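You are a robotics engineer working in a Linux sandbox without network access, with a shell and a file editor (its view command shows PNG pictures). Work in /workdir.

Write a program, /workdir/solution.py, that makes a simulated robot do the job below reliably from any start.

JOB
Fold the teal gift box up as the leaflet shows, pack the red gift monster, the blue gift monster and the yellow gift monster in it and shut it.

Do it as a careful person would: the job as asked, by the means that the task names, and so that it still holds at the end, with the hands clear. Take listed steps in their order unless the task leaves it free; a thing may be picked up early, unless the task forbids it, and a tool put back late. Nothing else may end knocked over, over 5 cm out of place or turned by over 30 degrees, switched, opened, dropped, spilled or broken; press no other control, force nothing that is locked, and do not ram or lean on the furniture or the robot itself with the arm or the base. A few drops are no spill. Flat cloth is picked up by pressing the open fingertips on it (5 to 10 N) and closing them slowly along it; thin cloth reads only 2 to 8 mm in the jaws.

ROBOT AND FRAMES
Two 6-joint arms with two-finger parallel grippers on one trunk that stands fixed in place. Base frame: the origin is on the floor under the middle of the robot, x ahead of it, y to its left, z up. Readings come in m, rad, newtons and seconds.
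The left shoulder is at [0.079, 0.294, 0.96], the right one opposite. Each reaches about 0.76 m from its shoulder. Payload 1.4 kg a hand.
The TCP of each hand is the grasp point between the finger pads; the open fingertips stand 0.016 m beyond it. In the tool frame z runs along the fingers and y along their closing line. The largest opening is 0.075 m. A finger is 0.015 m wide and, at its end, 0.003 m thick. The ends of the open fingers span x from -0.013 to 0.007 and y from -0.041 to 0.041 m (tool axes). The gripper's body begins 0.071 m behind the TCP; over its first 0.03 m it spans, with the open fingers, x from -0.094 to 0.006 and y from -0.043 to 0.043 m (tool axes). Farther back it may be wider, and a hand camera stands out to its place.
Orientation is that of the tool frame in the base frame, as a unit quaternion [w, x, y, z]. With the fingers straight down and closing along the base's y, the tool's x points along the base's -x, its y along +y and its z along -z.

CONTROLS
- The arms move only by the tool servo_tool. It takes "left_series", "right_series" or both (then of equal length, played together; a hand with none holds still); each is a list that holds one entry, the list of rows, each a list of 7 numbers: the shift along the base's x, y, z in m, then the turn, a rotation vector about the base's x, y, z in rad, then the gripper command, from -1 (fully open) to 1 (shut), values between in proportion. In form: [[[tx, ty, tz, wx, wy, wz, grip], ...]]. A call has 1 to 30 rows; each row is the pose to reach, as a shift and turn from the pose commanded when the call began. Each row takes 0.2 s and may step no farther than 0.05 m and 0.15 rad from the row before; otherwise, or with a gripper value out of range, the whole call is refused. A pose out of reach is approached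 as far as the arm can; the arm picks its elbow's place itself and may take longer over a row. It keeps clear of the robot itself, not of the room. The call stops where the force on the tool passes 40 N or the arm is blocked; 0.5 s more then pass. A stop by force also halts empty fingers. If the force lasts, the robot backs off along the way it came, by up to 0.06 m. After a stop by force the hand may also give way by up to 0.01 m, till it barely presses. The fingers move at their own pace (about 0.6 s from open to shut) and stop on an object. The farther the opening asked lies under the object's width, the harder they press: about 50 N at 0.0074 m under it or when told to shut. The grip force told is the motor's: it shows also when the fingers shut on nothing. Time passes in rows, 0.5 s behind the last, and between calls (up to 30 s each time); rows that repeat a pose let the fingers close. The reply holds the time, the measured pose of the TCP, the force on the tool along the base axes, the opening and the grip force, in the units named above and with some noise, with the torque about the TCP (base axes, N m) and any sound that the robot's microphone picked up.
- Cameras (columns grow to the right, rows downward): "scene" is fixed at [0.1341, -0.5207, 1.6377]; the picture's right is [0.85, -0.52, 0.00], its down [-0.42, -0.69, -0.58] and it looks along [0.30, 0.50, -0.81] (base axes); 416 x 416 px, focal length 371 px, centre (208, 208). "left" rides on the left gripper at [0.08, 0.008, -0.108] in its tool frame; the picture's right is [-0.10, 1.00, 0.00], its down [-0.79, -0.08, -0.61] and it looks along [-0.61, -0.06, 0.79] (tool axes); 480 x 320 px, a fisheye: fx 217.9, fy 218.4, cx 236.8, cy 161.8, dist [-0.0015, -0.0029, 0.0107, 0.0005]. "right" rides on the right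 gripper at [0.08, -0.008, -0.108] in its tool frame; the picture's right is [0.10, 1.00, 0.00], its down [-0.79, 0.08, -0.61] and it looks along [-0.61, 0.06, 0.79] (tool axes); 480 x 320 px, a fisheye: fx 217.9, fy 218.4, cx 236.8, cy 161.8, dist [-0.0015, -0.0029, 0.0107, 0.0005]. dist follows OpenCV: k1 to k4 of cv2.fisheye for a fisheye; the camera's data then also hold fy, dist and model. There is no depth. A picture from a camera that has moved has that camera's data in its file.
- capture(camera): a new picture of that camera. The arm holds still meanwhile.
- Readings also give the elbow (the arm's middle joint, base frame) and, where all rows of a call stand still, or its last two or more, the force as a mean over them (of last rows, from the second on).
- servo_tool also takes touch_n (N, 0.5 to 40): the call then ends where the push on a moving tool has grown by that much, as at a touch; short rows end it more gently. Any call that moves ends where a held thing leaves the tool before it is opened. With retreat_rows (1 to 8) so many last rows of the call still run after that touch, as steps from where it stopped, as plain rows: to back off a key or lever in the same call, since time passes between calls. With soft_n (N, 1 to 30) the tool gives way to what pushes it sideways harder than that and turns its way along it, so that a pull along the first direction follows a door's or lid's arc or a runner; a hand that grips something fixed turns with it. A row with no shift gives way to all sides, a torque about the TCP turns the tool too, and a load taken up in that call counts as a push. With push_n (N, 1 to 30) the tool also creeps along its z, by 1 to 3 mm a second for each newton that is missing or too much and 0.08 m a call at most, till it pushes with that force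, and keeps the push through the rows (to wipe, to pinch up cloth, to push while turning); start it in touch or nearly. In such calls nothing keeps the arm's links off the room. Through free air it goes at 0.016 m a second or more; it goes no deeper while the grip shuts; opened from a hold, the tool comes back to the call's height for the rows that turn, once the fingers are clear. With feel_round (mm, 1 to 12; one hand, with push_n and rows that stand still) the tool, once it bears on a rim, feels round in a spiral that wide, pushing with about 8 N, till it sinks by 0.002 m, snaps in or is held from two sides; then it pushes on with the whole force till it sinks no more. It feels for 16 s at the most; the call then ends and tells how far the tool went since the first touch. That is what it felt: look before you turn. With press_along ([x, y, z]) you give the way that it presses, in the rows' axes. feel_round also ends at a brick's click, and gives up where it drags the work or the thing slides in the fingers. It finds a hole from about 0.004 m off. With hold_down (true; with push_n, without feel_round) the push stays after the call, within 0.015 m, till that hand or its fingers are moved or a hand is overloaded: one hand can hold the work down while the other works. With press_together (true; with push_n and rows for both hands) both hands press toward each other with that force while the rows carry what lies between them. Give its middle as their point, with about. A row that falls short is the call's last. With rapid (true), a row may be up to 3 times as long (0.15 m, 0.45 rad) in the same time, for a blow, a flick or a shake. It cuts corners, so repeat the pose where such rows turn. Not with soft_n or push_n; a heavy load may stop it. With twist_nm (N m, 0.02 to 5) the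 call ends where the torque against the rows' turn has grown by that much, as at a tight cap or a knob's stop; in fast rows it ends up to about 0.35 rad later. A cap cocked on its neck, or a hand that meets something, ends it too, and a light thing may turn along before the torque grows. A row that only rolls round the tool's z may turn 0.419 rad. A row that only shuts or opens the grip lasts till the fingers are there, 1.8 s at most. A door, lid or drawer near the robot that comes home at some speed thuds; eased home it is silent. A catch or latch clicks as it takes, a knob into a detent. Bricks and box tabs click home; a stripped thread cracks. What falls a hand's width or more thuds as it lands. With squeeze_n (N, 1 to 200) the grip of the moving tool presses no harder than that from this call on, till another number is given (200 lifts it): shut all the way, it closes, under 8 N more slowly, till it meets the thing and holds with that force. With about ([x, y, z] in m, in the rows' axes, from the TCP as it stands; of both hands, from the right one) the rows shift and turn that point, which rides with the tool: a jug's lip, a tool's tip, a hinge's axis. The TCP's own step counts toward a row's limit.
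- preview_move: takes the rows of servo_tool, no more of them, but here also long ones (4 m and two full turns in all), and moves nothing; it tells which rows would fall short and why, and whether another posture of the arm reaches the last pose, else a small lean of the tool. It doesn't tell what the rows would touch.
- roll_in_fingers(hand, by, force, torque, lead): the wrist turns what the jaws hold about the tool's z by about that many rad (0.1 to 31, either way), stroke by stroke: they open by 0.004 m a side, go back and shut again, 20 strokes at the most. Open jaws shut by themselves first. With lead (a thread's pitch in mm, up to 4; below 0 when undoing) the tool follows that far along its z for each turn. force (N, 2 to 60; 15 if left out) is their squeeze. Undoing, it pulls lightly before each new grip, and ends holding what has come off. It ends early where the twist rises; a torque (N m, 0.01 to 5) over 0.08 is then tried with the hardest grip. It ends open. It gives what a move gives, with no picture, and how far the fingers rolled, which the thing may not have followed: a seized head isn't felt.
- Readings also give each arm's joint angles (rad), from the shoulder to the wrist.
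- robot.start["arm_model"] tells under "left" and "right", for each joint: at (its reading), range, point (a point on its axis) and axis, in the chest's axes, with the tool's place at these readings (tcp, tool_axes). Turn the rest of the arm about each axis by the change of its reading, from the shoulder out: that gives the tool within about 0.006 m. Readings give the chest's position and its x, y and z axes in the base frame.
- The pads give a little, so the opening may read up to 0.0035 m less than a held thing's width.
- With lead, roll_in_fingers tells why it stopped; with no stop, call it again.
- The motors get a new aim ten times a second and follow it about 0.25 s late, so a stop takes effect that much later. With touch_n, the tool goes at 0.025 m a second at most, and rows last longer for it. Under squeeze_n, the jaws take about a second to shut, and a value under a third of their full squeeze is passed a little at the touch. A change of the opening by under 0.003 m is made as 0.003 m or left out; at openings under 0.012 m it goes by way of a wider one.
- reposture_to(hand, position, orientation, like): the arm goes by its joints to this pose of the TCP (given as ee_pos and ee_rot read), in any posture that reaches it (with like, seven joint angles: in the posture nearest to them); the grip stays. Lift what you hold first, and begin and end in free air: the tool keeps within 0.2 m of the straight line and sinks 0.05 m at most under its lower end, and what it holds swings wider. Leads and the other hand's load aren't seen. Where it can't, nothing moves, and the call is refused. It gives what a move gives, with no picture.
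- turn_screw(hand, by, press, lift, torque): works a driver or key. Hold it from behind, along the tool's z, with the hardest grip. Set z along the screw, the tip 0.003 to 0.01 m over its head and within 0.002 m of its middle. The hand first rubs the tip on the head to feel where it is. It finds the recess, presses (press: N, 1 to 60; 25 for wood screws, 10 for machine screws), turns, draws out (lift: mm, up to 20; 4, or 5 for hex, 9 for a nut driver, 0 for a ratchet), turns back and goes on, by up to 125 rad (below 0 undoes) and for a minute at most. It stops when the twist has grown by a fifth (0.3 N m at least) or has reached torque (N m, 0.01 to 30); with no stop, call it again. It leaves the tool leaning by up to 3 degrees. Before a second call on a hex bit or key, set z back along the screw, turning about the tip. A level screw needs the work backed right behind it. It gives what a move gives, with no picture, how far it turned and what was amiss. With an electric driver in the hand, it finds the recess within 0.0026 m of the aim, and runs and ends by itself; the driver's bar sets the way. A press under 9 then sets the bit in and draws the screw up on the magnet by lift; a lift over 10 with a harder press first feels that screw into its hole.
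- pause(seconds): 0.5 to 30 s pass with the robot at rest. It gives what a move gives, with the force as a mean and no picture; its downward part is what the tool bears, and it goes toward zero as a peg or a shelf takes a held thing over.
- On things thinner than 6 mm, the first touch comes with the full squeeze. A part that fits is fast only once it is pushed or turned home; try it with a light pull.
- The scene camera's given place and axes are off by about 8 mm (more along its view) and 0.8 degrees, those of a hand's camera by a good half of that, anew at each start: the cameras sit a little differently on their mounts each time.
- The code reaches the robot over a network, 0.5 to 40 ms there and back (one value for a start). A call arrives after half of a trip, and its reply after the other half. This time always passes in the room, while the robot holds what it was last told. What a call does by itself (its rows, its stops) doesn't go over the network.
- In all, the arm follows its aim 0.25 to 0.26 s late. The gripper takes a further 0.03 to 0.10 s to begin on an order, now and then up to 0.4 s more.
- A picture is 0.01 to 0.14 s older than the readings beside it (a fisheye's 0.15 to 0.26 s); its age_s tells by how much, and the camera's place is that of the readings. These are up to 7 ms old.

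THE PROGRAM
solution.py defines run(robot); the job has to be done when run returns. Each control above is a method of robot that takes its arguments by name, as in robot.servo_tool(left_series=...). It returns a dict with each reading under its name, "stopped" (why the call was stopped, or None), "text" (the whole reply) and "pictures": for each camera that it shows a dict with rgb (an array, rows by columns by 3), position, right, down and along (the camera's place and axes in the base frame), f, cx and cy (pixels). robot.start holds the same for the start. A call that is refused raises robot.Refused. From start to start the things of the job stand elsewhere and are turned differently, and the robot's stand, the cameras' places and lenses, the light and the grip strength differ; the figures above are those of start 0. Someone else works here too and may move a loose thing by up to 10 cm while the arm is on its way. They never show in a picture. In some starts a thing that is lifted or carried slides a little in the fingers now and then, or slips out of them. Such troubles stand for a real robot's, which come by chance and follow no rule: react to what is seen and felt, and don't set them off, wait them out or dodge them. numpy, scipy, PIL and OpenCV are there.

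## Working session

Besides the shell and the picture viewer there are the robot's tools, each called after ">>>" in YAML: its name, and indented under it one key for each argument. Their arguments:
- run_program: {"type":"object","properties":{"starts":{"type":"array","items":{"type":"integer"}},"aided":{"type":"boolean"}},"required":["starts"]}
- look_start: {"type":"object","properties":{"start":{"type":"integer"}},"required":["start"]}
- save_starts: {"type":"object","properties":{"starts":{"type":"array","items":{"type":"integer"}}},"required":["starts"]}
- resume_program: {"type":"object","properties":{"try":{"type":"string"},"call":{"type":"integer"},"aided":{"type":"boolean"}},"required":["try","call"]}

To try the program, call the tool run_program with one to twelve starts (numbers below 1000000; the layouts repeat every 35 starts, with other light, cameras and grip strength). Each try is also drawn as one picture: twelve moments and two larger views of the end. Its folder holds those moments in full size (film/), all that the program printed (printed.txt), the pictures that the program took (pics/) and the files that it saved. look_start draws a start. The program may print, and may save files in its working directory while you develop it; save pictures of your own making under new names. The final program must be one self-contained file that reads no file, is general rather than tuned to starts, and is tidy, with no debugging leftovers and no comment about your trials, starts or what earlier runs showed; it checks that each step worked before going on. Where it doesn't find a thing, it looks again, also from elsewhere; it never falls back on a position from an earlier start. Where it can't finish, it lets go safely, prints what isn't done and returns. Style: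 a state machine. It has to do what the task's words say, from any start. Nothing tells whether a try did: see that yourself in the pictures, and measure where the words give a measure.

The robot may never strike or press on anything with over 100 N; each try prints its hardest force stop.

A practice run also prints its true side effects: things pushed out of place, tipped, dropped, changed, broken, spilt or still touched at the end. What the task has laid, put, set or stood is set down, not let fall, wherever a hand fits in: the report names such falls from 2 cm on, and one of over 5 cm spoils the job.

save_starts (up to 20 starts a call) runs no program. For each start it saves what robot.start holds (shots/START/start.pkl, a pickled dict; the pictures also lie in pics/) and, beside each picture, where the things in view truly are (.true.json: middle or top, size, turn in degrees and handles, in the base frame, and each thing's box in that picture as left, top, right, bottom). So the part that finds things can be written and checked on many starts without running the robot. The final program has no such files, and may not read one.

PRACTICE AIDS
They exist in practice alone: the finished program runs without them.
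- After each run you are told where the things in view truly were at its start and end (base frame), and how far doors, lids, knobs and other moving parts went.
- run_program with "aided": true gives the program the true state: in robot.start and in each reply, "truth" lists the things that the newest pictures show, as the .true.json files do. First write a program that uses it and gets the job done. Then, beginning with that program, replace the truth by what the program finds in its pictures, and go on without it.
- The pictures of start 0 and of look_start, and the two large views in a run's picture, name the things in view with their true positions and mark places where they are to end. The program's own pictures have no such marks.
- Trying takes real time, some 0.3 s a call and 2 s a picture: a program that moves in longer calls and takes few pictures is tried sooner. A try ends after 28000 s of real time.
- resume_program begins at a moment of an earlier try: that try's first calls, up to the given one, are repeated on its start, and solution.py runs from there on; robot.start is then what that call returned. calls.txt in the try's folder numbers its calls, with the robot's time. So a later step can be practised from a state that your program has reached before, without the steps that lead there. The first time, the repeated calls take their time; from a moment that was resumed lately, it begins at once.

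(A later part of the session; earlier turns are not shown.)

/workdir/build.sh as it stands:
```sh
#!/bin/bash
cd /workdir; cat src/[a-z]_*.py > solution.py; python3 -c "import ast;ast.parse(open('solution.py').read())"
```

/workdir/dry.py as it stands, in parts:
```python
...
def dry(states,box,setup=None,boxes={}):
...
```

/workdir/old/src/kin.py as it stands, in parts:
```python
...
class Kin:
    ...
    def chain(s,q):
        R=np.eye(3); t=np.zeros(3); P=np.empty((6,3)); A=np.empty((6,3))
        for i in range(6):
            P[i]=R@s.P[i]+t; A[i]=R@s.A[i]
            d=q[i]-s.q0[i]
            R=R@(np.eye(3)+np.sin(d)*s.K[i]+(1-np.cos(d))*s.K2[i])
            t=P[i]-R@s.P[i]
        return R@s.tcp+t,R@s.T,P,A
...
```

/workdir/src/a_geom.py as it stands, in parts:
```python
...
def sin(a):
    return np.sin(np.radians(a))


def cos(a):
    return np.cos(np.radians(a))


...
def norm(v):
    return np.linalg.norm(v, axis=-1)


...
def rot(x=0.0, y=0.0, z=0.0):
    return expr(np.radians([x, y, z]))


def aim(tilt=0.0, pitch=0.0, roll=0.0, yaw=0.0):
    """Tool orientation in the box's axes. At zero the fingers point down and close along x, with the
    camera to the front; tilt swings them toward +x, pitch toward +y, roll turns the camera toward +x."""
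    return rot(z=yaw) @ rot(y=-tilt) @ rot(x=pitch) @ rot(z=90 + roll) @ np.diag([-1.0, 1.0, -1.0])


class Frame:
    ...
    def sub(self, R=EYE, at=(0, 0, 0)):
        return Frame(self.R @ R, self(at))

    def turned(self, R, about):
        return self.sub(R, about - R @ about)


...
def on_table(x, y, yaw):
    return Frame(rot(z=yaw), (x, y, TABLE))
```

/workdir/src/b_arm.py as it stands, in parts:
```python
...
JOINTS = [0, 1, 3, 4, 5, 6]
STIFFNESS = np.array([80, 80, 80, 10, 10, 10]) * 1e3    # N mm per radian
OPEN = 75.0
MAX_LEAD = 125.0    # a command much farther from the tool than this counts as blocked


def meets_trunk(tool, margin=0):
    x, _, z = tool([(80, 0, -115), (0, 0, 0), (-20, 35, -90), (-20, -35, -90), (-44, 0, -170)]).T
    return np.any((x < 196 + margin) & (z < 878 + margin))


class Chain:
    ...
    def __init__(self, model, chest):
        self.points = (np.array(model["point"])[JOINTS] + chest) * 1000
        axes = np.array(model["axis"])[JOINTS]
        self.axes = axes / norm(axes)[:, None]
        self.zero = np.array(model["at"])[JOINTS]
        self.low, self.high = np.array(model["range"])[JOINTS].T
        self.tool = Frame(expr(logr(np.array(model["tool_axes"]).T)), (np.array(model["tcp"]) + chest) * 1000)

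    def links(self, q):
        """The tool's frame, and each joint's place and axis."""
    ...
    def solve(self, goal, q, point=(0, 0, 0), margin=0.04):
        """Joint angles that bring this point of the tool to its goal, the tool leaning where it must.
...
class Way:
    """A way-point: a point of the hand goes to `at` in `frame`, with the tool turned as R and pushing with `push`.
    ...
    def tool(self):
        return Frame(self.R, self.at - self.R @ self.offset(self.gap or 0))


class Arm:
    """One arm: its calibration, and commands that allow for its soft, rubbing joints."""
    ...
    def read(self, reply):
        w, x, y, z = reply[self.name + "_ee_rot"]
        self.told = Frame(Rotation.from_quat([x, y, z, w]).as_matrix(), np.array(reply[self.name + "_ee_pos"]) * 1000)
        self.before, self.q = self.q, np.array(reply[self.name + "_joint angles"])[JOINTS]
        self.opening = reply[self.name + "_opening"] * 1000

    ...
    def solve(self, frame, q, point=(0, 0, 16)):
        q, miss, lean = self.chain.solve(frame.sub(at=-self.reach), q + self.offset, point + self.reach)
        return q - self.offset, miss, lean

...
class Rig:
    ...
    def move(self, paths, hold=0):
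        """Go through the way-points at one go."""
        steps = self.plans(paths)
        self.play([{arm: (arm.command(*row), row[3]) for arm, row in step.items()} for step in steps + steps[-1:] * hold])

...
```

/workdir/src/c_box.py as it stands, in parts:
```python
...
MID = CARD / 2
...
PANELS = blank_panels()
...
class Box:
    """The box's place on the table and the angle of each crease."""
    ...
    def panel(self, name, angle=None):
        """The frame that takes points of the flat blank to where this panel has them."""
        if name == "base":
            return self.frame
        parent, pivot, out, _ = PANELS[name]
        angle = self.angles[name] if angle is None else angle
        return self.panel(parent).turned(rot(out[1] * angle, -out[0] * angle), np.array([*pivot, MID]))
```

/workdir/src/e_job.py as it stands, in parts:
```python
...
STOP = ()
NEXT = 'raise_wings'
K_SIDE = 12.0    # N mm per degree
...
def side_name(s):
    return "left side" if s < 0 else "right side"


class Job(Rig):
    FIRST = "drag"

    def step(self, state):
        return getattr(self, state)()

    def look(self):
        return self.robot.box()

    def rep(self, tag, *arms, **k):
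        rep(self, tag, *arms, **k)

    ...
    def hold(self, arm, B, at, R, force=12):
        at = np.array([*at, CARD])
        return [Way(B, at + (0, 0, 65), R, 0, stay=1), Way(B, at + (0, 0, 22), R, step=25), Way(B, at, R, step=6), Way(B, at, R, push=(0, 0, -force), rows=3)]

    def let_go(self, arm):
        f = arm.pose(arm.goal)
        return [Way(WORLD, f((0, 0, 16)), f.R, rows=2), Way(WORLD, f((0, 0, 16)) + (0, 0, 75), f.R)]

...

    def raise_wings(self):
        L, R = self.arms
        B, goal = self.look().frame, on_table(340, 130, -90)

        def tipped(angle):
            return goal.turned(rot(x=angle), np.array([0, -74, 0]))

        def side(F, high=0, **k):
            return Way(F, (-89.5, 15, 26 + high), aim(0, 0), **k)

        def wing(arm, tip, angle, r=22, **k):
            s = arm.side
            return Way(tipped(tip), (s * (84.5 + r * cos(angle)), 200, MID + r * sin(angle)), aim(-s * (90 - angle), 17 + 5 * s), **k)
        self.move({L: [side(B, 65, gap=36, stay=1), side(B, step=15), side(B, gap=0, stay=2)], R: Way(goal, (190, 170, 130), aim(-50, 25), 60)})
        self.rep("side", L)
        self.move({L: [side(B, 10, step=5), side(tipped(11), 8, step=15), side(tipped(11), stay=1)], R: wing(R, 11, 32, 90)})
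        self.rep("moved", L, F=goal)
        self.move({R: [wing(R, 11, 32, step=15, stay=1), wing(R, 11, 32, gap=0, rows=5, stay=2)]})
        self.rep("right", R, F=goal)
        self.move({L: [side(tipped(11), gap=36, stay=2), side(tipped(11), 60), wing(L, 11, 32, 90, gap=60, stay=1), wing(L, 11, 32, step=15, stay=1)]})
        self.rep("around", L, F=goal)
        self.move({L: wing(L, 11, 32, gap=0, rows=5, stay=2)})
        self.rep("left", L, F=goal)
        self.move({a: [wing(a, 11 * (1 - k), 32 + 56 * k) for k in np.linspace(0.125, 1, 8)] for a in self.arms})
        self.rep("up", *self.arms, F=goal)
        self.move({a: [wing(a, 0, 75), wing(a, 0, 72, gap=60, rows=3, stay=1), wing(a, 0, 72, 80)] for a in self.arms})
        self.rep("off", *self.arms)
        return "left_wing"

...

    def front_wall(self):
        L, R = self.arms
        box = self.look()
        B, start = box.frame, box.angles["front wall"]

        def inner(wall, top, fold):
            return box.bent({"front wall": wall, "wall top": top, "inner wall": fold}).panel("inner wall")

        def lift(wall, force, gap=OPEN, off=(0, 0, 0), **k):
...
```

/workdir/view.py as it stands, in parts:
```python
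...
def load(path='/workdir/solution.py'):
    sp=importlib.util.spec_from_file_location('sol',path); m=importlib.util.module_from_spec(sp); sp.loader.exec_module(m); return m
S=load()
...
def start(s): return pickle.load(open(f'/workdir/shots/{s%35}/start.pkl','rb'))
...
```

```bash
cd /workdir && cat dry.py && cat tmp/t.py && cat view.py && cat o.sh && cat dev.py | head -80
```

```text
"""Dry run: ideal arms, the truth frozen at a given box."""
import sys,os; sys.path.insert(0,'/workdir')
from view import *
class Fake:
    Refused=Exception
    def __init__(s,box=None): s.start=start(13); s.b=box; s.frames=[]; s.rows=0; s.tip=0
    def box(s): return s.b
    def capture(s,**k): return {}
    def pause(s,**k): return {}
from scipy.optimize import nnls
def hdist(A,B):
    c=A.mean(0); A=A-c; B=B-c; w=1e4
    M=np.vstack([np.c_[A.T,-B.T],np.r_[np.full(len(A),w),np.zeros(len(B))],np.r_[np.zeros(len(A)),np.full(len(B),w)]])
    return nnls(M,np.r_[0,0,0,w,w],maxiter=2000)[1]
def hands_dist(h):
    P=[[F(p) for p in hand_parts(g)] for F,g in h]
    return min((round(hdist(a,b)),i,j) for i,a in enumerate(P[0]) for j,b in enumerate(P[1]))
def dry(states,box,setup=None,boxes={}):
    f=Fake(box); job=S.Job(f); job.st=13
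    def send(rows):
        for a,p in rows.items(): a.sent=p[-1][0]; a.q=a.goal.copy(); a.before=a.q; a.opening=max(a.gap,2); 
        f.rows+=max(map(len,rows.values()))+2.5
    def rep(tag,*a,**k): f.frames.append((tag,[(a.pose(),a.gap) for a in job.arms],getattr(job,'shown',None) or f.b,[a.chain.links(a.q)[1][[1,2,3,4,5]] for a in job.arms]))
    job.send=send
    play=job.play; f.close=[]; f.tray=[]; f.table=[]
    def plans(paths,old=job.plans):
        st=old(paths)
        for step in st:
            h=[(a.pose(step[a][0]),step[a][3]) if a in step else (a.pose(a.goal),a.gap) for a in job.arms]
            tray=f.b.frame.turned(S.rot(x=-f.tip),np.array([0,74,0]))(boxpts((-91,91),(-76,73),(0,53))); tag=f.frames[-1][0] if f.frames else ''
            for a,(F,g) in zip(job.arms,h):
                for i,p in list(enumerate(hand_parts(g)))[4:]: f.tray.append((round(hdist(F(p),tray)),a.name,i,tag)); f.table.append((round(F(p)[:,2].min()-740),a.name,i,tag))
            f.close.append((*hands_dist(h),f.frames[-1][0] if f.frames else ''))
        return st
    job.plans=plans
    for a in job.arms: a.observe=lambda l: None
    job.rep=rep
    if setup: setup(job)
    for st in states:
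        f.b=boxes.get(st,f.b); f.tip=0
        try: job.step(st)
        except S.Halt as e: print(st,'after',f.frames[-1][0] if f.frames else '',e); break
    print('time',round(f.rows*0.2),'closest',min(f.close,default=None),'tray',min(f.tray,default=None),'table',min(f.table,default=None)); return f
def showf(f,tags=None,views=((0,15),(90,10),(0,89)),per=1,links=False,**kw):
    ims=[]
    for tag,h,b,lk in f.frames:
        if tags is None or tag in tags: ims+=[draw(solids(b,h,lk if links else ()),b.frame,*v,text=tag,**kw) for v in views]
    sheet(ims,len(views)*per)
import sys; sys.path.insert(0,'/workdir')
from dry import *
T={'left side':89,'right side':89,'left front ear':90,'right front ear':90,'left back ear':91,'right back ear':91,'front wall':90,'wall top':83,'inner wall':97}
for x,y in ((340,60),(340,170),(340,130)):
    b=S.Box(409,144,-83,T)
    f=dry(['raise_wings','left_wing','right_wing'],b,boxes={'left_wing':S.Box(x,y,-90,T|{'left lid wing':43,'right lid wing':43})})
"""Kinematic dry run and drawing."""
import sys,pickle,importlib.util,os,numpy as np,cv2
from scipy.spatial import ConvexHull
def load(path='/workdir/solution.py'):
    sp=importlib.util.spec_from_file_location('sol',path); m=importlib.util.module_from_spec(sp); sp.loader.exec_module(m); return m
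S=load()
def boxpts(x,y,z): return np.array([(a,b,c) for a in x for b in y for c in z],float)
def hand_parts(gap):
    P=[]
    for s in (1,-1):
        g=gap/2
        P.append(np.array([(x,s*(g+y),16) for x in (-6,7) for y in (0,2.5)]+[(x,s*(g+y),-20) for x in (-42,7) for y in (0,11)],float))
        P.append(np.array([(x,s*(g+y),-20) for x in (-42,7) for y in (0,11)]+[(7,s*(g+y),-62) for y in (0,22)]+[(-94,s*(g+y),-60) for y in (0,10)]+[(x,s*(g+y),-71) for x in (-94,7) for y in (0,14)],float))
    P.append(boxpts((-94,6),(-45,45),(-71,-90))); P.append(boxpts((-75,-13),(-31,31),(-90,-190)))
    P.append(boxpts((70,96),(-18,18),(-102,-128))); P.append(boxpts((-10,75),(-6,6),(-117,-129)))
    return P
def solids(box,hands,links=()):
    out=[]
    if box is not None:
        for n,(par,piv,o,poly) in S.PANELS.items():
            F=box.panel(n); p=np.array(poly,float)
            out.append((F(np.r_[np.c_[p,0*p[:,0]],np.c_[p,0*p[:,0]+3]]),(40,170,170),n))
    for (F,gap),col in zip(hands,((200,90,90),(90,90,210))):
        for p in hand_parts(gap): out.append((F(p),col,'hand'))
    for pts in links:
        for a,b in zip(pts,pts[1:]):
            c=boxpts((-22,22),(-22,22),(-22,22)); out.append((np.r_[a+c,b+c],(210,210,210),'link'))
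    return out
def draw(sol,F,az,el,centre=(0,30,60),scale=1.0,size=(420,330),text=''):
    """Orthographic z-buffer drawing in frame F, seen from azimuth az (0 = from the box front) and elevation el."""
    V=S.rot(z=az)@S.rot(x=-el); right,fwd,up=V.T
    W,H=size; im=np.full((H,W,3),250,np.uint8); zb=np.full((H,W),1e9); ids=np.zeros((H,W),int); k=0
    sol=[(F(boxpts((-400,400),(-400,400),(-10,-0.2))),(235,215,180),'t')]+sol
    for pts,col,_ in sol:
        p=F.local(pts)-centre; q=np.c_[W/2+scale*p@right,H/2-scale*p@up,p@fwd*scale]
        h=ConvexHull(q)
        for tri,eq in zip(h.simplices,h.equations):
            if eq[2]>-1e-3: continue
            m=np.zeros((H,W),np.uint8); cv2.fillConvexPoly(m,np.round(q[tri,:2]*16).astype(np.int32),1,shift=4)
            yy,xx=np.nonzero(m); z=np.clip(-(eq[0]*xx+eq[1]*yy+eq[3])/eq[2],q[tri,2].min(),q[tri,2].max()); ok=z<zb[yy,xx]; yy,xx=yy[ok],xx[ok]
            zb[yy,xx]=z[ok]; im[yy,xx]=np.array(col)*(0.72+0.28*(eq[:3]@[-0.4,-0.6,-0.7])); ids[yy,xx]=k
        k+=1
    e=(ids!=np.roll(ids,1,0))|(ids!=np.roll(ids,1,1)); im[e]=im[e]*0.55
    cv2.putText(im,text,(3,13),0,0.42,(0,0,0),1); return im
def sheet(ims,n,path='/workdir/tmp/a.png'):
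    while len(ims)%n: ims.append(ims[0]*0+255)
    cv2.imwrite(path,np.vstack([np.hstack(ims[i:i+n]) for i in range(0,len(ims),n)])[...,::-1])
def start(s): return pickle.load(open(f'/workdir/shots/{s%35}/start.pkl','rb'))
def logbox(l):
    t=l['truth']['']; return S.Box(t['centre'][0]*1000,t['centre'][1]*1000,t['yaw'],{n:l['truth'][n]['now'] for n in S.CREASES if n in l['truth']})
def show(run,calls,views=((0,15),(90,10),(0,89)),per=1,**kw):
    log=pickle.load(open(f'/workdir/runs/{run}/log.pkl','rb')); st=start(13); arms=[S.Arm(n,st) for n in ('left','right')]; ims=[]
    for l in log:
        if l['n'] not in calls: continue
        for a in arms: a.read(l['r']); a.offset=l['arms'][a.name]['offset']; a.reach=l['arms'][a.name]['reach']
        b=logbox(l); sol=solids(b,[(a.pose(),a.opening) for a in arms])
        ims+=[draw(sol,b.frame,*v,text=f"{l['n']} {l['tag']}",**kw) for v in views]
    sheet(ims,len(views)*per)
#!/bin/sh
cat /workdir/runs/$(ls /workdir/runs | tail -1)/out.txt | sed 's/FW=[89].*IW=[0-9?]* //; s/LS=.*LBE=[0-9?]* //; s/RS=.*RBE=[0-9?]* *//' | tail -${1:-20}
import numpy as np, json, pickle, cv2
from scipy.spatial.transform import Rotation as Rot
np.set_printoptions(precision=4,suppress=True,linewidth=200)
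def load_start(s): return pickle.load(open(f'/workdir/shots/{s}/start.pkl','rb'))
def truth(s):
    T={}
    for c in ['scene','left','right']:
        for t in json.load(open(f'/workdir/shots/{s}/pics/000_{c}.true.json'))['things']:
            T[t['name']+(str(t['centre']) if t['name']=='gift monster' else '')]=t
    return T
def loadpic(p):
    d=json.load(open(p.replace('.png','.json')))
    d={k:(np.array(v) if isinstance(v,list) else v) for k,v in d.items()}
    d['rgb']=cv2.imread(p)[...,::-1].copy()
    return d
def project(c,P):
    P=np.asarray(P,float)
    R=np.array([c['right'],c['down'],c['along']])
    q=(P-c['position'])@R.T
    if 'dist' not in c:
        return np.stack([c['cx']+c['f']*q[...,0]/q[...,2],c['cy']+c['f']*q[...,1]/q[...,2]],-1)
    r=np.hypot(q[...,0],q[...,1])+1e-12
    th=np.arctan2(r,q[...,2]); k=c['dist']
    td=th*(1+k[0]*th**2+k[1]*th**4+k[2]*th**6+k[3]*th**8)
    return np.stack([c['cx']+c['f']*td*q[...,0]/r,c['cy']+c['fy']*td*q[...,1]/r],-1)
def rays(c,uv):
    uv=np.asarray(uv,float)
    R=np.array([c['right'],c['down'],c['along']])
    x=(uv[...,0]-c['cx'])/c['f']; y=(uv[...,1]-c['cy'])/c.get('fy',c['f'])
    if 'dist' not in c:
        d=np.stack([x,y,np.ones_like(x)],-1)
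    else:
        td=np.hypot(x,y)+1e-12; th=td.copy(); k=c['dist']
        for _ in range(8):
            th=td/(1+k[0]*th**2+k[1]*th**4+k[2]*th**6+k[3]*th**8)
        d=np.stack([np.sin(th)*x/td,np.sin(th)*y/td,np.cos(th)],-1)
    d=d@R
    return d/np.linalg.norm(d,axis=-1,keepdims=True)
def onplane(c,uv,z):
    d=rays(c,uv); t=(z-c['position'][2])/d[...,2]
    return c['position']+d*t[...,None]
def ortho(c,x0,x1,y0,y1,z,res):
    xs=np.arange(x1,x0,-res); ys=np.arange(y1,y0,-res)
    P=np.stack([*np.meshgrid(xs,ys,indexing='ij'),np.full((len(xs),len(ys)),z)],-1)
    uv=project(c,P).astype(np.float32)
    return cv2.remap(c['rgb'],uv[...,0],uv[...,1],cv2.INTER_CUBIC)
def save(p,im): cv2.imwrite(p,np.ascontiguousarray(im[...,::-1]) if im.ndim==3 else im)
```

View /workdir/start0/pics/000_scene.png

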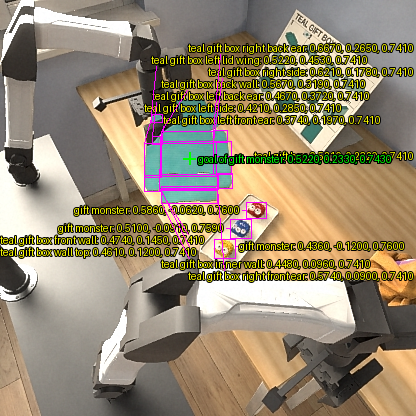

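```bash
cd /workdir && cat > tmp/t2.py <<'E'
import sys; sys.path.insert(0,'/workdir')
from dry import *
st=start(13); R=S.Arm('right',st)
print(np.degrees(R.chain.low),np.degrees(R.chain.high))
B=S.on_table(340,130,-90)
for at,a in (((25,195,68),S.aim(-30,26)),((25,195,3),S.aim(-30,26)),((25,195,68),S.aim(-40,30)),((25,195,68),S.aim(-35,26,40))):
    w=S.Way(B,at,a,0)
    q,m,l=R.solve(w.tool(),R.q); print(at,np.degrees(q).round(),m,l)
    q,m,l=R.solve(w.tool(),q); print(at,np.degrees(q).round(),m,l)
E
sh build.sh; python3 tmp/t2.py; python3 tmp/t.py
```

```text
[-148.  -88.    2.  -88.    2. -118.] [173. 118. 175.  88. 178. 118.]
(25, 195, 68) [36. 59. 60. 22. 84. 45.] 0.002206576608113737 0.00031823224568640086
(25, 195, 68) [36. 59. 60. 22. 84. 45.] 0.002206576608113737 0.00031823224568640086
(25, 195, 3) [36. 66. 63. 13. 84. 45.] 4.039252440839167e-06 1.1023035369280698e-06
(25, 195, 3) [36. 66. 63. 13. 84. 45.] 4.039252440839167e-06 1.1023035369280698e-06
(25, 195, 68) [34. 54. 78.  1. 80. 50.] 0.0012733290111367245 0.00030478497256761244
(25, 195, 68) [34. 54. 78.  1. 80. 50.] 0.0012733290111367245 0.00030478497256761244
(25, 195, 68) [37. 58. 62. 17. 82.  9.] 0.002586345558652826 0.0003621414176508778
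(25, 195, 68) [37. 58. 62. 17. 82.  9.] 0.002586345558652826 0.0003621414176508778
left_wing after off the right hand cannot reach [528.  28. 820.]
time 21 closest (88, 4, 4, 'left') tray (41, 'right', 6, 'left') table (61, 'right', 4, 'around')
time 44 closest (52, 2, 0, '135') tray (8, 'right', 6, '135') table (48, 'right', 4, 'off')
left_wing after off the right hand cannot reach [528.  98. 777.]
time 21 closest (88, 4, 4, 'left') tray (41, 'right', 6, 'left') table (61, 'right', 4, 'around')
```

```bash
cd /workdir && cat > tmp/t2.py <<'E'
import sys; sys.path.insert(0,'/workdir')
from dry import *
old=S.Arm.solve
def solve(self,f,q,p=(0,0,16)):
    r=old(self,f,q,p)
    if r[1]>1 or r[2]>5: print(self.name,np.degrees(q).round(),np.degrees(r[0]).round(),r[1:],f.p.round(), np.linalg.det(f.R))
    return r
S.Arm.solve=solve
T={'left side':89,'right side':89,'left front ear':90,'right front ear':90,'left back ear':91,'right back ear':91,'front wall':90,'wall top':83,'inner wall':97}
b=S.Box(409,144,-83,T)
f=dry(['raise_wings','left_wing','right_wing'],b,boxes={'left_wing':S.Box(340,130,-90,T|{'left lid wing':43,'right lid wing':43})})
E
python3 tmp/t2.py
```

```text
right [35. 88.  4. 67. 96. 35.] [33. 88.  4. 67. 90. 35.] (np.float64(0.24941988093495104), np.float64(5.909515256786959)) [534.  36. 777.] 0.9999999999999996
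right [32. 89.  4. 67. 89. 35.] [32. 89.  4. 67. 88. 35.] (np.float64(0.2151558927173312), np.float64(5.108138632893012)) [535.  35. 777.] 1.0
right [32. 89.  4. 67. 88. 35.] [32. 89.  4. 67. 87. 35.] (np.float64(0.3229764295947584), np.float64(7.6539197547153695)) [534.  34. 777.] 1.0000000000000002
right [31. 86.  4. 70. 87. 34.] [30. 82.  4. 73. 86. 33.] (np.float64(0.3235190651683308), np.float64(7.714432919703657)) [534.  16. 832.] 0.9999999999999997
right [32. 83.  4. 69. 85. 37.] [34. 84.  4. 65. 84. 40.] (np.float64(0.26557644309378414), np.float64(6.2803035990693905)) [531.  71. 825.] 1.0000000000000004
right [34. 84.  4. 65. 84. 40.] [36. 85.  4. 61. 83. 43.] (np.float64(0.3958826933872396), np.float64(9.233028679996739)) [528.  98. 820.] 1.0000000000000002
right [36. 85.  4. 61. 83. 43.] [36. 88.  4. 59. 83. 43.] (np.float64(0.22802050719905412), np.float64(5.295572882859184)) [529.  98. 800.] 1.0000000000000002
right [36. 88.  4. 59. 83. 43.] [36. 90.  4. 58. 82. 43.] (np.float64(0.4524096843427278), np.float64(10.399755952698692)) [528.  98. 777.] 1.0000000000000004
left_wing after off the right hand cannot reach [528.  98. 777.]
time 21 closest (88, 4, 4, 'left') tray (41, 'right', 6, 'left') table (61, 'right', 4, 'around')
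```

```bash
cd /workdir && python3 - <<'E'
import re
p='src/b_arm.py'; s=open(p).read()
s=s.replace("""        self.low, self.high = np.array(model["range"])[JOINTS].T
""","""        self.low, self.high = np.array(model["range"])[JOINTS].T
        self.low[2] = ELBOW_BENT
""").replace("OPEN = 75.0\n","OPEN = 75.0\nELBOW_BENT = 0.4    # radians; a straighter elbow gains no reach\n")
open(p,'w').write(s)
E
cat > tmp/t3.py <<'E'
import sys; sys.path.insert(0,'/workdir')
from view import *
R=S.Arm('right',start(13))
for e in (2,10,15,20,25,30,40,50):
    q=np.radians([0,60,e,0,90,0]); _,p,_=R.chain.links(q); print(e,round(S.norm(p[3]-p[1]),1))
E
sh build.sh; python3 tmp/t3.py; python3 tmp/t.py
```

```text
2 513.5
10 515.9
15 516.2
20 515.4
25 513.7
30 511.0
40 502.7
50 490.6
time 44 closest (52, 2, 0, '135') tray (0, 'right', 4, 'left') table (46, 'right', 4, '135')
time 46 closest (52, 2, 0, '135') tray (0, 'right', 4, 'left') table (46, 'right', 4, '135')
time 45 closest (52, 2, 0, '135') tray (0, 'right', 4, 'left') table (46, 'right', 4, '135')
```

```bash
cd /workdir && sed -i 's/aim(-s \* (90 - angle), 17 + 5 \* s)/aim(-s * (90 - angle), 23 + 9 * s)/' src/e_job.py && sh build.sh && python3 tmp/t.py
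```

```text
time 44 closest (52, 2, 0, '135') tray (0, 'right', 6, '135') table (46, 'right', 4, '135')
time 45 closest (52, 2, 0, '135') tray (0, 'right', 6, '135') table (46, 'right', 4, '135')
time 45 closest (52, 2, 0, '135') tray (0, 'right', 6, '135') table (46, 'right', 4, '135')
```

>>> resume_program:
  try: "049_start13"
  call: 84
  aided: true

```text
start 13: the program ran to its end; ended at 236 s after 17 calls; force stops 0; side effects: none; picture: runs/053_start13/film.png
truly, at the start (base frame, m): teal gift box middle [0.441, 0.059, 0.741], turned -70.0 degrees; gift monster middle [0.573, -0.158, 0.76], turned -166.0 degrees; teal gift box inside top [0.442, 0.059, 0.743], turned -70.0 degrees; gift monster middle [0.593, -0.237, 0.759], turned -166.0 degrees; gift monster middle [0.613, -0.314, 0.76], turned -166.0 degrees; teal gift box inner wall middle [0.296, 0.005, 0.741], turned to -0.0 degrees (shut 90.0, open 0.0); teal gift box wall top middle [0.322, 0.015, 0.741], turned to -0.0 degrees (shut 90.0, open 0.0); teal gift box left front ear middle [0.308, 0.131, 0.741], turned to -0.0 degrees (shut 90.0, open 0.0); teal gift box front wall middle [0.348, 0.025, 0.741], turned to -0.0 degrees (shut 90.0, open 0.0); teal gift box right front ear middle [0.386, -0.082, 0.741], turned to -0.0 degrees (shut 90.0, open 0.0); teal gift box left side middle [0.401, 0.165, 0.741], turned to 0.0 degrees (shut 90.0, open 0.0); teal gift box right side middle [0.48, -0.048, 0.741], turned to 0.0 degrees (shut 90.0, open 0.0); gift tray middle [0.593, -0.236, 0.745], turned -166.0 degrees; teal gift box left back ear middle [0.494, 0.199, 0.741], turned to 0.0 degrees (shut 90.0, open 0.0); teal gift box back wall middle [0.533, 0.093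, 0.741], turned to -0.0 degrees (shut 90.0, open 0.0); teal gift box right back ear middle [0.572, -0.014, 0.741], turned to 0.0 degrees (shut 90.0, open 0.0)
truly, at the end (base frame, m): teal gift box middle [0.345, 0.137, 0.742], turned -90.0 degrees; gift monster middle [0.573, -0.158, 0.76], turned -166.0 degrees; teal gift box inside top [0.347, 0.137, 0.743], turned -90.0 degrees; gift monster middle [0.593, -0.237, 0.759], turned -166.0 degrees; gift monster middle [0.613, -0.314, 0.76], turned -166.0 degrees; teal gift box right lid wing middle [0.541, 0.054, 0.76], turned to 95.4 degrees (shut 90.0, open 0.0); teal gift box lid middle [0.537, 0.137, 0.741], turned to 0.1 degrees (shut 90.0, open 0.0); teal gift box left lid wing middle [0.54, 0.24, 0.742], turned to 0.7 degrees (shut 90.0, open 0.0); teal gift box lid flap middle [0.626, 0.137, 0.742], turned to 0.7 degrees (shut 90.0, open 0.0); teal gift box back wall middle [0.444, 0.137, 0.742], turned to -0.1 degrees (shut 90.0, open 0.0); teal gift box left back ear middle [0.415, 0.198, 0.765], turned to 91.3 degrees (shut 90.0, open 0.0); teal gift box right back ear middle [0.415, 0.075, 0.767], turned to 91.1 degrees (shut 90.0, open 0.0); teal gift box right side middle [0.345, 0.047, 0.766], turned to 88.8 degrees (shut 90.0, open 0.0); teal gift box left side middle [0.345, 0.225, 0.766], turned to 91.5 degrees (shut 90.0, open 0.0); teal gift box wall top middle [0.274, 0.137, 0.791], turned to 82.6 degrees (shut 90.0, open 0.0); teal gift box inner wall middle [0.278, 0.137, 0.767], turned to 96.5 degrees (shut 90.0, open 0.0)
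truly, parts that move: teal gift box inner wall turns from 90 (shut) to 0 (open) degrees: -0 at the start, -0 to 96.5 on the way, 96.5 at the end; teal gift box wall top turns from 90 (shut) to 0 (open) degrees: -0 at the start, -0 to 82.7 on the way, 82.6 at the end; teal gift box left front ear turns from 90 (shut) to 0 (open) degrees: -0 at the start, -0 to -0 on the way, -0 at the end; teal gift box front wall turns from 90 (shut) to 0 (open) degrees: -0 at the start, -0 to 89.5 on the way, 89.5 at the end; teal gift box right front ear turns from 90 (shut) to 0 (open) degrees: -0 at the start, -0 to -0 on the way, -0 at the end; teal gift box left side turns from 90 (shut) to 0 (open) degrees: 0 at the start, 0 to 91.6 on the way, 91.5 at the end; teal gift box right side turns from 90 (shut) to 0 (open) degrees: 0 at the start, 0 to 88.9 on the way, 88.8 at the end; teal gift box left back ear turns from 90 (shut) to 0 (open) degrees: 0 at the start, 0 to 91.4 on the way, 91.3 at the end
```

```bash
cd /workdir && ./o.sh 30
```

```text
resume (0.0, '/workdir/runs/049_start13/ck_84_183.10.pkl')
drift [np.float64(0.006000000000000005), np.float64(0.0)]
== raise_wings after call 84 t=183.1
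 85 side: L tip(-94 12 24) err(1 -3 -2) F(-0 0 1) g2.0 | box [408 139 741] -84 t0 
 86 moved: L tip(-94 4 39) err(-4 -4 -3) F(0 -0 2) g2.0 | box [338 133 753] -90 t11 
 87 right: R tip(104 194 60) err(0 1 -5) F(1 -1 1) g4.0 | box [340 134 754] -90 t11 RLW=26
 88 around: L tip(-104 190 64) err(-1 -2 -2) F(1 2 -1) g60.1 | box [338 132 759] -91 t11 BW=3 LID=6 RLW=20
 89 left: L tip(-105 190 60) err(-2 -3 -5) F(1 1 -0) g0.0 | box [338 132 759] -91 t11 BW=3 LID=6 RLW=20
 90 up: L tip(-81 199 19) err(4 -1 -4) F(-1 -1 3) g0.0 R tip(72 208 26) err(-13 7 2) F(4 -4 6) g2.0 | box [348 147 742] -90 t0 RLW=83
 91 off: L tip(-100 209 83) err(-1 7 5) F(0 -1 -1) g60.1 R tip(115 200 81) err(-5 2 3) F(1 -1 0) g59.7 | box [340 137 741] -89 t0 RLW=41
== left_wing after call 91 t=211.1
 92 ready: L tip(-124 211 12) err(-17 6 8) F(5 0 -3) g30.0 R tip(22 186 0) err(-4 -7 -3) F(1 0 -9) g0.0 | box [341 138 742] -89 t0 RLW=41
 93 135: L tip(-39 185 11) err(10 -18 -24) F(1 0 -1) g30.0 | box [341 138 742] -89 t0 RLW=41
 94 top: L tip(-41 185 7) err(-2 -18 -8) F(2 2 -12) g29.4 | box [341 138 741] -89 t0 RLW=41
 96 off: L tip(-97 205 105) err(2 1 6) F(-0 0 0) g30.0 | box [342 139 742] -89 t0 RLW=41
== right_wing after call 96 t=223.9
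 97 ready: R tip(100 198 16) err(0 -5 -10) F(1 -0 1) g30.4 L tip(-29 187 -1) err(2 -4 -3) F(-1 0 -8) g0.0 | box [345 137 742] -90 t0 RLW=37
 98 135: R tip(52 197 19) err(7 -5 -16) F(-4 -1 -4) g30.4 | box [345 137 741] -90 t0 RLW=163
 99 top: R tip(52 197 11) err(17 -5 -3) F(-7 3 -16) g29.7 | box [345 137 742] -90 t0 RLW=172
101 off: R tip(97 203 105) err(2 -1 6) F(-0 0 -0) g30.4 | box [345 137 742] -90 t0 RLW=95
== END None after call 101 t=236.3 box [345 137 742] -90 t0 RLW=95
```

View /workdir/runs/053_start13/film.png

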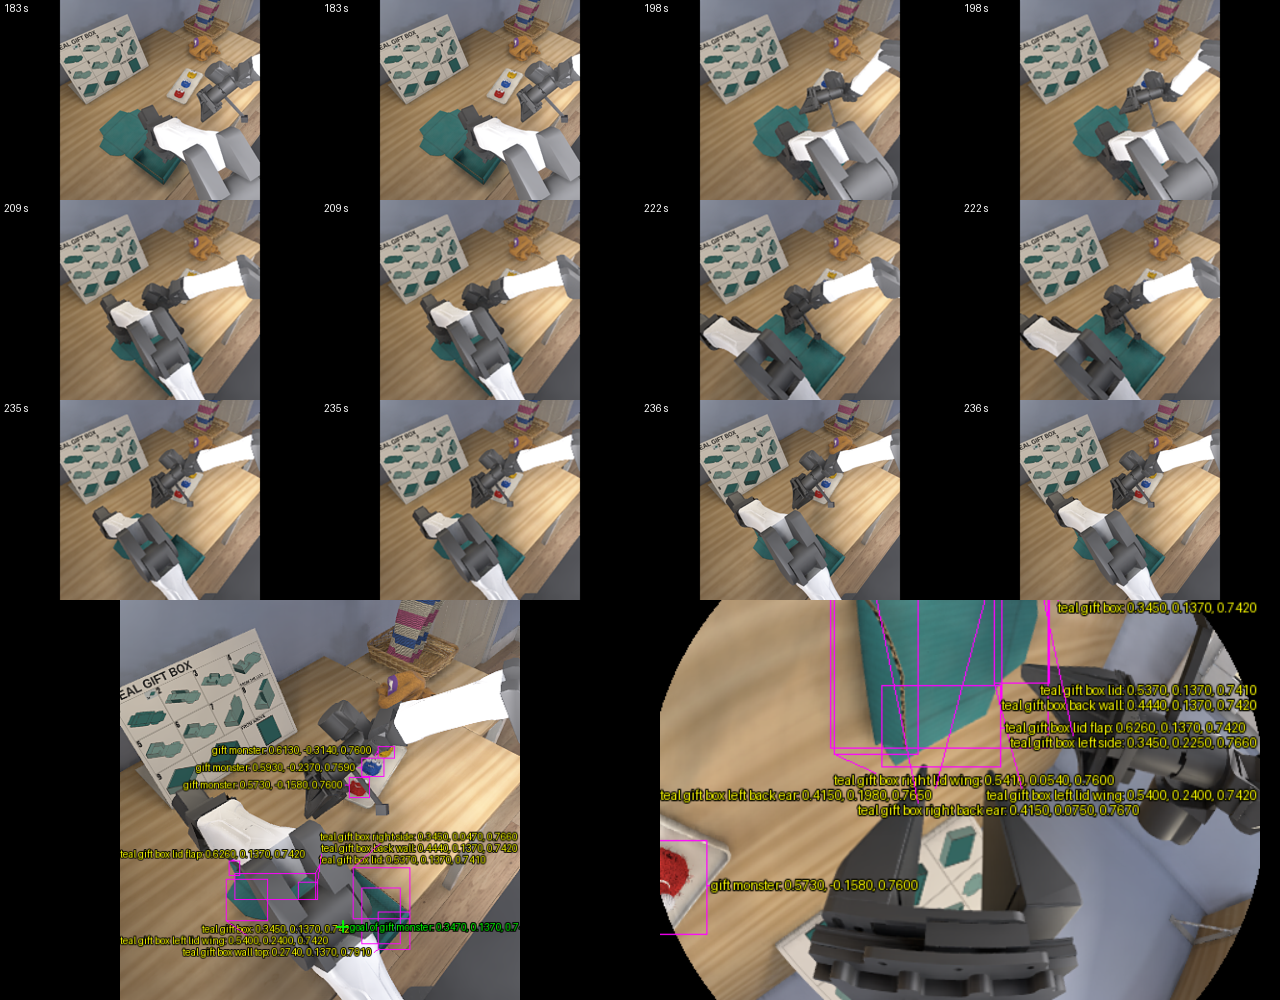

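```bash
cd /workdir && cat > tmp/t3.py <<'E'
import sys,pickle,numpy as np
log=pickle.load(open(sys.argv[1]+'/log.pkl','rb'))
for l in log:
    if l['n'] in map(int,sys.argv[2].split(',')):
        print(l['n'],{k:(np.round(np.array(v['centre'])*1000).astype(int).tolist(),v['n']) for k,v in l['truth'].items() if k in sys.argv[3].split(',')})
E
python3 tmp/t3.py runs/053_start13 86,87,88,89 "left lid wing,right lid wing,lid,left side,right side,lid flap"; ls runs/053_start13 runs/053_start13/film; sed -n 1,5p runs/053_start13/calls.txt | cut -c1-200
```

```text
86 {'left side': ([333, 222, 778], 86), 'right side': ([333, 43, 777], 86), 'left lid wing': ([530, 236, 787], 86), 'lid': ([527, 133, 786], 86), 'right lid wing': ([530, 30, 786], 86)}
87 {'left side': ([335, 223, 777], 87), 'right side': ([335, 45, 780], 87), 'left lid wing': ([530, 236, 787], 86), 'lid': ([529, 135, 789], 87), 'right lid wing': ([530, 33, 799], 87), 'lid flap': ([616, 135, 804], 87)}
88 {'left side': ([339, 223, 766], 88), 'right side': ([337, 49, 800], 88), 'left lid wing': ([534, 233, 753], 88), 'lid': ([529, 132, 772], 88), 'right lid wing': ([530, 33, 799], 88), 'lid flap': ([617, 134, 786], 88)}
89 {'left side': ([339, 223, 766], 89), 'right side': ([337, 49, 800], 89), 'left lid wing': ([534, 234, 753], 89), 'lid': ([529, 132, 772], 89), 'right lid wing': ([530, 34, 799], 89), 'lid flap': ([617, 134, 786], 89)}
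runs/053_start13:
calls.txt
ck_101_236.30.pkl
ck_91_211.10.pkl
ck_96_223.90.pkl
film
film.png
log.pkl
out.txt
pics
printed.txt
solution.py

runs/053_start13/film:
00_183s.png
01_183s.png
02_198s.png
03_198s.png
04_209s.png
05_209s.png
06_222s.png
07_222s.png
08_235s.png
09_235s.png
10_236s.png
11_236s.png
1 2.2 s servo_tool
2 2.2 s capture
3 5.2 s servo_tool
4 7.7 s servo_tool
5 8.9 s servo_tool
```

```bash
cd /workdir && cp src/e_job.py tmp/e_job_053.py && python3 - <<'E'
p='src/e_job.py'; s=open(p).read()
a=s.index("    def raise_wings(self):"); b=s.index("    def front_wall(self):")
new='''    def take_wall(self, arm, B, grip):
        self.move({arm: [grip(B, 65, gap=36, stay=1), grip(B, step=15), grip(B, gap=0, stay=2)]})
        self.rep("taken", arm)

    def raise_panel(self, arm, other, name, grip, goal, slant, top=92):
        """The other hand tips the box, so that this one can take the panel by its edge and bend it up."""
        B, s = self.look().frame, arm.side

        def tipped(angle):
            return goal.turned(rot(x=angle), np.array([0, -74, 0]))

        def edge(tip, angle, r=22, **k):
            return Way(crease(tipped(tip), name, s), swung(s, angle, r), aim(-s * (90 - angle), slant), **k)
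        tip, first = (11, 32) if "wing" in name else (9, 22)
        self.move({arm: edge(tip, 55, 150, gap=60)})
        self.take_wall(other, B, grip)
        self.move({other: [grip(B, 10, step=5), grip(goal, 10, step=15, turn=5), grip(tipped(tip), stay=1)]})
        self.rep("moved", other, F=goal)
        self.move({arm: [edge(tip, first, 90), edge(tip, first, step=15, stay=1), edge(tip, first, gap=0, rows=5, stay=2)]})
        self.rep("edge", arm, F=goal)
        path = [(tip * max(0, 1 - 1.3 * k), first + (top - first) * k) for k in np.linspace(0.125, 1, 8)]
        self.move({arm: [edge(*p, turn=12) for p in path], other: [grip(tipped(p[0])) for p in path]})
        self.rep("up", arm, other, F=goal)
        self.move({arm: [edge(0, 75), edge(0, 70, gap=60, rows=3, stay=1), edge(0, 68, 80)]})
        self.rep("off", arm)

    def press_panel(self, arm, name, slant, r=33):
        box, s = self.look(), arm.side
        C, start = crease(box.frame, name, s), box.angles[name]

        def at(angle, r=r, off=0, force=0, **k):
            push = force * np.array([-s * sin(angle), 0, cos(angle)]) - (0, 0, force / 4)
            return Way(C, swung(s, angle, r, off), aim(-s * np.interp(angle, (60, 120), (48, 38)), slant), 30, -s, push, **k)
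        self.move({arm: [at(start, 70, 10), at(start, r + 5, 6)]})
        self.rep("ready", arm)
        self.move({arm: [at(a, force=min(4.5 + (a - 60) / 50, 0.14 * (a - start))) for a in np.linspace(start, 135, 10)]})
        self.rep("135", arm)
        self.move({arm: [at(150, force=6.5), at(165, force=7.5), at(174, force=11, rows=3)]}, hold=1)
        self.rep("top", arm)
        self.move({arm: [at(a, force=max(0, a - 100) / 14) for a in np.linspace(165, 90, 7)] + [at(80, 90, 10)]})
        self.rep("off", arm)

    def wing(self, arm, other):
        s, name = arm.side, side_name(arm.side)[:-4] + "lid wing"

        def grip(F, high=0, **k):
            return Way(F, (-s * 89.5, 15, 26 + high), aim(0, 5 - 5 * s), **k)
        goal = on_table(340, 130, -90)
        self.raise_panel(arm, other, name, grip, goal, 23 + 9 * s)
        self.move({other: [grip(goal, gap=36, stay=2), grip(goal, 60)]})
        self.move({other: self.hold(other, self.look().frame, (-s * 25, 195), aim(s * 30, 18 - 8 * s), 10)})
        self.press_panel(arm, name, 15 + 5 * s)
        self.move({other: self.let_go(other)})
        self.rep("done", arm)

    def right_wing(self):
        self.wing(self.right, self.left)
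        return "left_wing"

    def left_wing(self):
        self.wing(self.left, self.right)
        return "flap"

    def front_grip(self, F, high=0, **k):
        return Way(F, (0, -70, 24 + high), aim(0, -5, 0, -90) @ rot(z=180), **k)

    def flap(self):
        L, R = self.arms
        goal = on_table(390, 110, -30)
        self.raise_panel(L, R, "lid flap", self.front_grip, goal, 15)
        self.move({R: self.front_grip(goal, push=(0, 0, -10), rows=3)})
        self.press_panel(L, "lid flap", 15)
        self.move({R: self.front_grip(goal, rows=3)})
        self.goal = goal
        return None

'''
s=s[:a]+new+s[b:]
s=s.replace("NEXT = 'raise_wings'","NEXT = 'right_wing'")
s=s.replace('''class Job(Rig):''','''def crease(B, name, s):
    """A frame on the crease of a panel that hangs on the flat part of the box, with the panel toward s times x."""
    _, (x, y), out, _ = PANELS[name]
    return B.sub(rot(z=np.degrees(np.arctan2(s * out[1], s * out[0]))), (x, y + 12 * ("wing" in name), MID))


def swung(s, angle, r, off=0):
    """In a crease's frame, the place r from the crease and off behind the panel."""
    return s * (r * cos(angle) + off * sin(angle)), 0, r * sin(angle) - off * cos(angle)


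class Job(Rig):''')
open(p,'w').write(s)
E
cat > tmp/t.py <<'E'
import sys; sys.path.insert(0,'/workdir')
from dry import *
T={'left side':89,'right side':89,'left front ear':90,'right front ear':90,'left back ear':91,'right back ear':91,'front wall':90,'wall top':83,'inner wall':97}
b=S.Box(340,130,-90,T|{'left lid wing':43,'right lid wing':43})
f=dry(['right_wing','left_wing'],b)
st=start(13); R=S.Arm('right',st)
for x,y,yaw in ((340,130,-90),(390,110,-30),(400,170,-30),(440,170,-30),(400,170,-45)):
  for nm,a in (('camL',S.aim(0,5,0,-90)),('camR',S.aim(0,-5,0,90)),('camR20',S.aim(0,-20,0,90)),('camL20',S.aim(0,20,0,-90))):
    w=S.Way(S.on_table(x,y,yaw),(0,-70,24),a,0)
    q,m,l=R.solve(w.tool(),R.q); print((x,y,yaw),nm,np.degrees(q).round(),round(m),round(l),S.meets_trunk(w.tool()))
E
sh build.sh; python3 tmp/t.py
```

```text
time 63 closest (51, 2, 0, '135') tray (0, 'right', 6, '135') table (46, 'right', 4, '135')
(340, 130, -90) camL [ 56.  58.  66.  62.  81. 116.] 1 32 False
(340, 130, -90) camR [ 67.  83.  25.  85.  92. -23.] 0 2 False
(340, 130, -90) camR20 [ 69.  78.  25.  80.  98. -23.] 1 15 False
(340, 130, -90) camL20 [ 59.  72.  38.  85.  89. 116.] 1 36 False
(390, 110, -30) camL [46. 52. 74. 52. 95. 76.] 0 0 False
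(390, 110, -30) camR [ 57.  51.  79.  50.  95. -93.] 0 0 False
(390, 110, -30) camR20 [ 63.  53.  80.  48. 110. -87.] 0 0 False
(390, 110, -30) camL20 [ 52.  50.  79.  49. 110.  82.] 0 0 False
(400, 170, -30) camL [50. 68. 45. 67. 95. 80.] 0 0 False
(400, 170, -30) camR [ 60.  66.  50.  64.  95. -90.] 0 0 False
(400, 170, -30) camR20 [ 65.  69.  49.  64. 110. -85.] 0 0 False
(400, 170, -30) camL20 [ 56.  65.  50.  64. 110.  85.] 0 0 False
(440, 170, -30) camL [47. 82. 25. 80. 95. 77.] 0 2 False
(440, 170, -30) camR [ 56.  76.  31.  74.  95. -94.] 0 0 False
(440, 170, -30) camR20 [ 61.  77.  33.  70. 110. -89.] 0 0 False
(440, 170, -30) camL20 [ 52.  76.  28.  73. 110.  82.] 0 0 False
(400, 170, -45) camL [52. 65. 49. 66. 95. 97.] 0 0 False
(400, 170, -45) camR [ 62.  75.  32.  75.  95. -73.] 0 0 False
(400, 170, -45) camR20 [ 66.  87.  25.  86. 109. -69.] 0 4 False
(400, 170, -45) camL20 [ 58.  71.  37.  76. 109. 103.] 0 0 False
```

```bash
cd /workdir && sed -i 's/return Way(F, (0, -70, 24 + high), aim(0, -5, 0, -90) @ rot(z=180), \*\*k)/return Way(F, (10, -70, 24 + high), aim(0, 10, 0, 90), **k)/' src/e_job.py && sh build.sh && cat > tmp/t.py <<'E'
import sys; sys.path.insert(0,'/workdir')
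from dry import *
T={'left side':89,'right side':89,'left front ear':90,'right front ear':90,'left back ear':91,'right back ear':91,'front wall':90,'wall top':83,'inner wall':97}
b=S.Box(340,130,-90,T|{'left lid wing':43,'right lid wing':43})
def setup(j):
    old=j.press_panel
    def pp(arm,name,*a):
        if 'flap' in name: j.robot.b=S.Box(390,110,-30,T|{'lid flap':45})
        old(arm,name,*a)
    j.press_panel=pp
f=dry(['right_wing','left_wing','flap'],b,setup)
print(sorted(f.close)[:3],[t for t in sorted(f.tray) if t[0]<10][::6])
E
python3 tmp/t.py
```

```text
flap after done the left hand cannot reach [551. 397. 943.]
time 63 closest (51, 2, 0, '135') tray (0, 'right', 6, '135') table (46, 'right', 4, '135')
[(51, 2, 0, '135'), (52, 2, 0, '135'), (52, 2, 0, '135')] [(0, 'right', 6, '135'), (0, 'right', 6, 'off'), (0, 'right', 6, 'off'), (0, 'right', 6, 'ready'), (0, 'right', 6, 'ready'), (0, 'right', 6, 'top'), (7, 'right', 6, 'off')]
```

```bash
cd /workdir && sed -i 's/goal = on_table(390, 110, -30)/goal = on_table(390, 110, -22)/; s/self.front_grip, goal, 15)/self.front_grip, goal, 28)/; s/self.press_panel(L, "lid flap", 15)/self.press_panel(L, "lid flap", 22)/' src/e_job.py && sh build.sh && sed -i 's/390,110,-30/390,110,-22/' tmp/t.py && python3 tmp/t.py
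```

```text
flap after moved the left hand cannot reach [513. 434. 848.]
time 74 closest (51, 2, 0, '135') tray (0, 'right', 6, '135') table (46, 'right', 4, '135')
[(51, 2, 0, '135'), (52, 2, 0, '135'), (52, 2, 0, '135')] [(0, 'right', 6, '135'), (0, 'right', 6, 'off'), (0, 'right', 6, 'off'), (0, 'right', 6, 'ready'), (0, 'right', 6, 'ready'), (0, 'right', 6, 'top'), (7, 'right', 6, 'off')]
```

```bash
cd /workdir && cat > tmp/t3.py <<'E'
import sys; sys.path.insert(0,'/workdir')
from view import *
L=S.Arm('left',start(13))
for pose in ((390,110,-22),(390,170,-22),(430,170,-22),(390,110,0),(430,170,0)):
  goal=S.on_table(*pose)
  for sl in (25,40,55):
    out=[]
    for tip,ang,r in ((9,22,90),(9,22,22),(3,60,22),(0,92,22)):
        C=S.crease(goal.turned(S.rot(x=tip),np.array([0,-74,0])),'lid flap',-1)
        w=S.Way(C,S.swung(-1,ang,r),S.aim(90-ang,sl),0)
        q,m,l=L.solve(w.tool(),L.q); out.append(f'{np.degrees(q).round().astype(int)[2:]} {round(m)} {round(l)}')
    print(pose,sl,*out)
E
python3 tmp/t3.py
```

```text
(390, 110, -22) 25 [ 33  86  33 -38] 0 16 [ 42  86  33 -43] 0 6 [ 79  47  54 -34] 0 0 [108  14  79 -29] 0 0
(390, 110, -22) 40 [ 35  86  25 -40] 0 4 [ 63  67  24 -38] 0 0 [100  21  46 -28] 0 0 [124 -10  70 -29] 0 0
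(390, 110, -22) 55 [ 72  46  17 -22] 0 0 [97 15 18 -8] 0 0 [118 -11  38 -17] 0 0 [136 -38  60 -26] 0 0
(390, 170, -22) 25 [ 25  86  34 -38] 1 23 [ 37  86  35 -44] 0 13 [ 66  58  54 -43] 0 0 [103  18  76 -37] 0 0
(390, 170, -22) 40 [ 26  86  26 -38] 0 11 [ 40  86  26 -47] 0 2 [ 88  34  44 -38] 0 0 [118  -4  65 -37] 0 0
(390, 170, -22) 55 [ 32  83  18 -40] 0 0 [ 75  47  17 -29] 0 0 [106   4  35 -28] 0 0 [130 -29  53 -34] 0 0
(430, 170, -22) 25 [ 25  84  32 -29] 1 28 [ 25  82  33 -35] 1 17 [ 45  67  54 -40] 0 0 [ 91  23  77 -35] 0 0
(430, 170, -22) 40 [ 25  74  24 -26] 10 15 [ 25  86  23 -40] 64 7 [ 75  38  44 -35] 0 0 [108   0  66 -35] 0 0
(430, 170, -22) 55 [ 25  72  17 -25] 3 2 [ 65  43  17 -20] 0 0 [ 97   5  36 -23] 0 0 [120 -25  55 -32] 0 0
(390, 110, 0) 25 [ 78  78  32 -48] 0 0 [ 97  55  30 -37] 0 0 [121  19  56 -20] 0 0 [135   1  87 -12] 0 0
(390, 110, 0) 40 [100  49  24 -34] 0 0 [119  19  23 -18] 0 0 [138  -8  50 -12] 0 0 [151 -26  82 -13] 0 0
(390, 110, 0) 55 [126   1  18  -4] 0 0 [142 -35  22  14] 0 0 [153 -44  47  -2] 0 0 [163 -62  77 -12] 0 0
(430, 170, 0) 25 [ 52  86  33 -44] 0 5 [ 68  74  31 -42] 0 0 [101  31  55 -25] 0 0 [120   7  83 -19] 0 0
(430, 170, 0) 40 [ 72  65  24 -36] 0 0 [ 96  37  23 -23] 0 0 [120   4  48 -18] 0 0 [136 -19  77 -20] 0 0
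(430, 170, 0) 55 [104  14  18  -6] 0 0 [122 -17  21   9] 0 0 [136 -30  44  -7] 0 0 [149 -50  69 -18] 0 0
```

```bash
cd /workdir && sed -i 's/goal = on_table(390, 110, -22)/goal = on_table(390, 110, -12)/; s/self.front_grip, goal, 28)/self.front_grip, goal, 30)/; s/self.press_panel(L, "lid flap", 22)/self.press_panel(L, "lid flap", 20)/' src/e_job.py && sh build.sh && sed -i 's/390,110,-22/390,110,-12/' tmp/t.py && python3 tmp/t.py | head -2
```

```text
time 95 closest (51, 2, 0, '135') tray (0, 'right', 6, '135') table (46, 'right', 4, '135')
[(51, 2, 0, '135'), (52, 2, 0, '135'), (52, 2, 0, '135')] [(0, 'right', 6, '135'), (0, 'right', 6, 'off'), (0, 'right', 6, 'off'), (0, 'right', 6, 'ready'), (0, 'right', 6, 'ready'), (0, 'right', 6, 'top'), (7, 'right', 6, 'off')]
```

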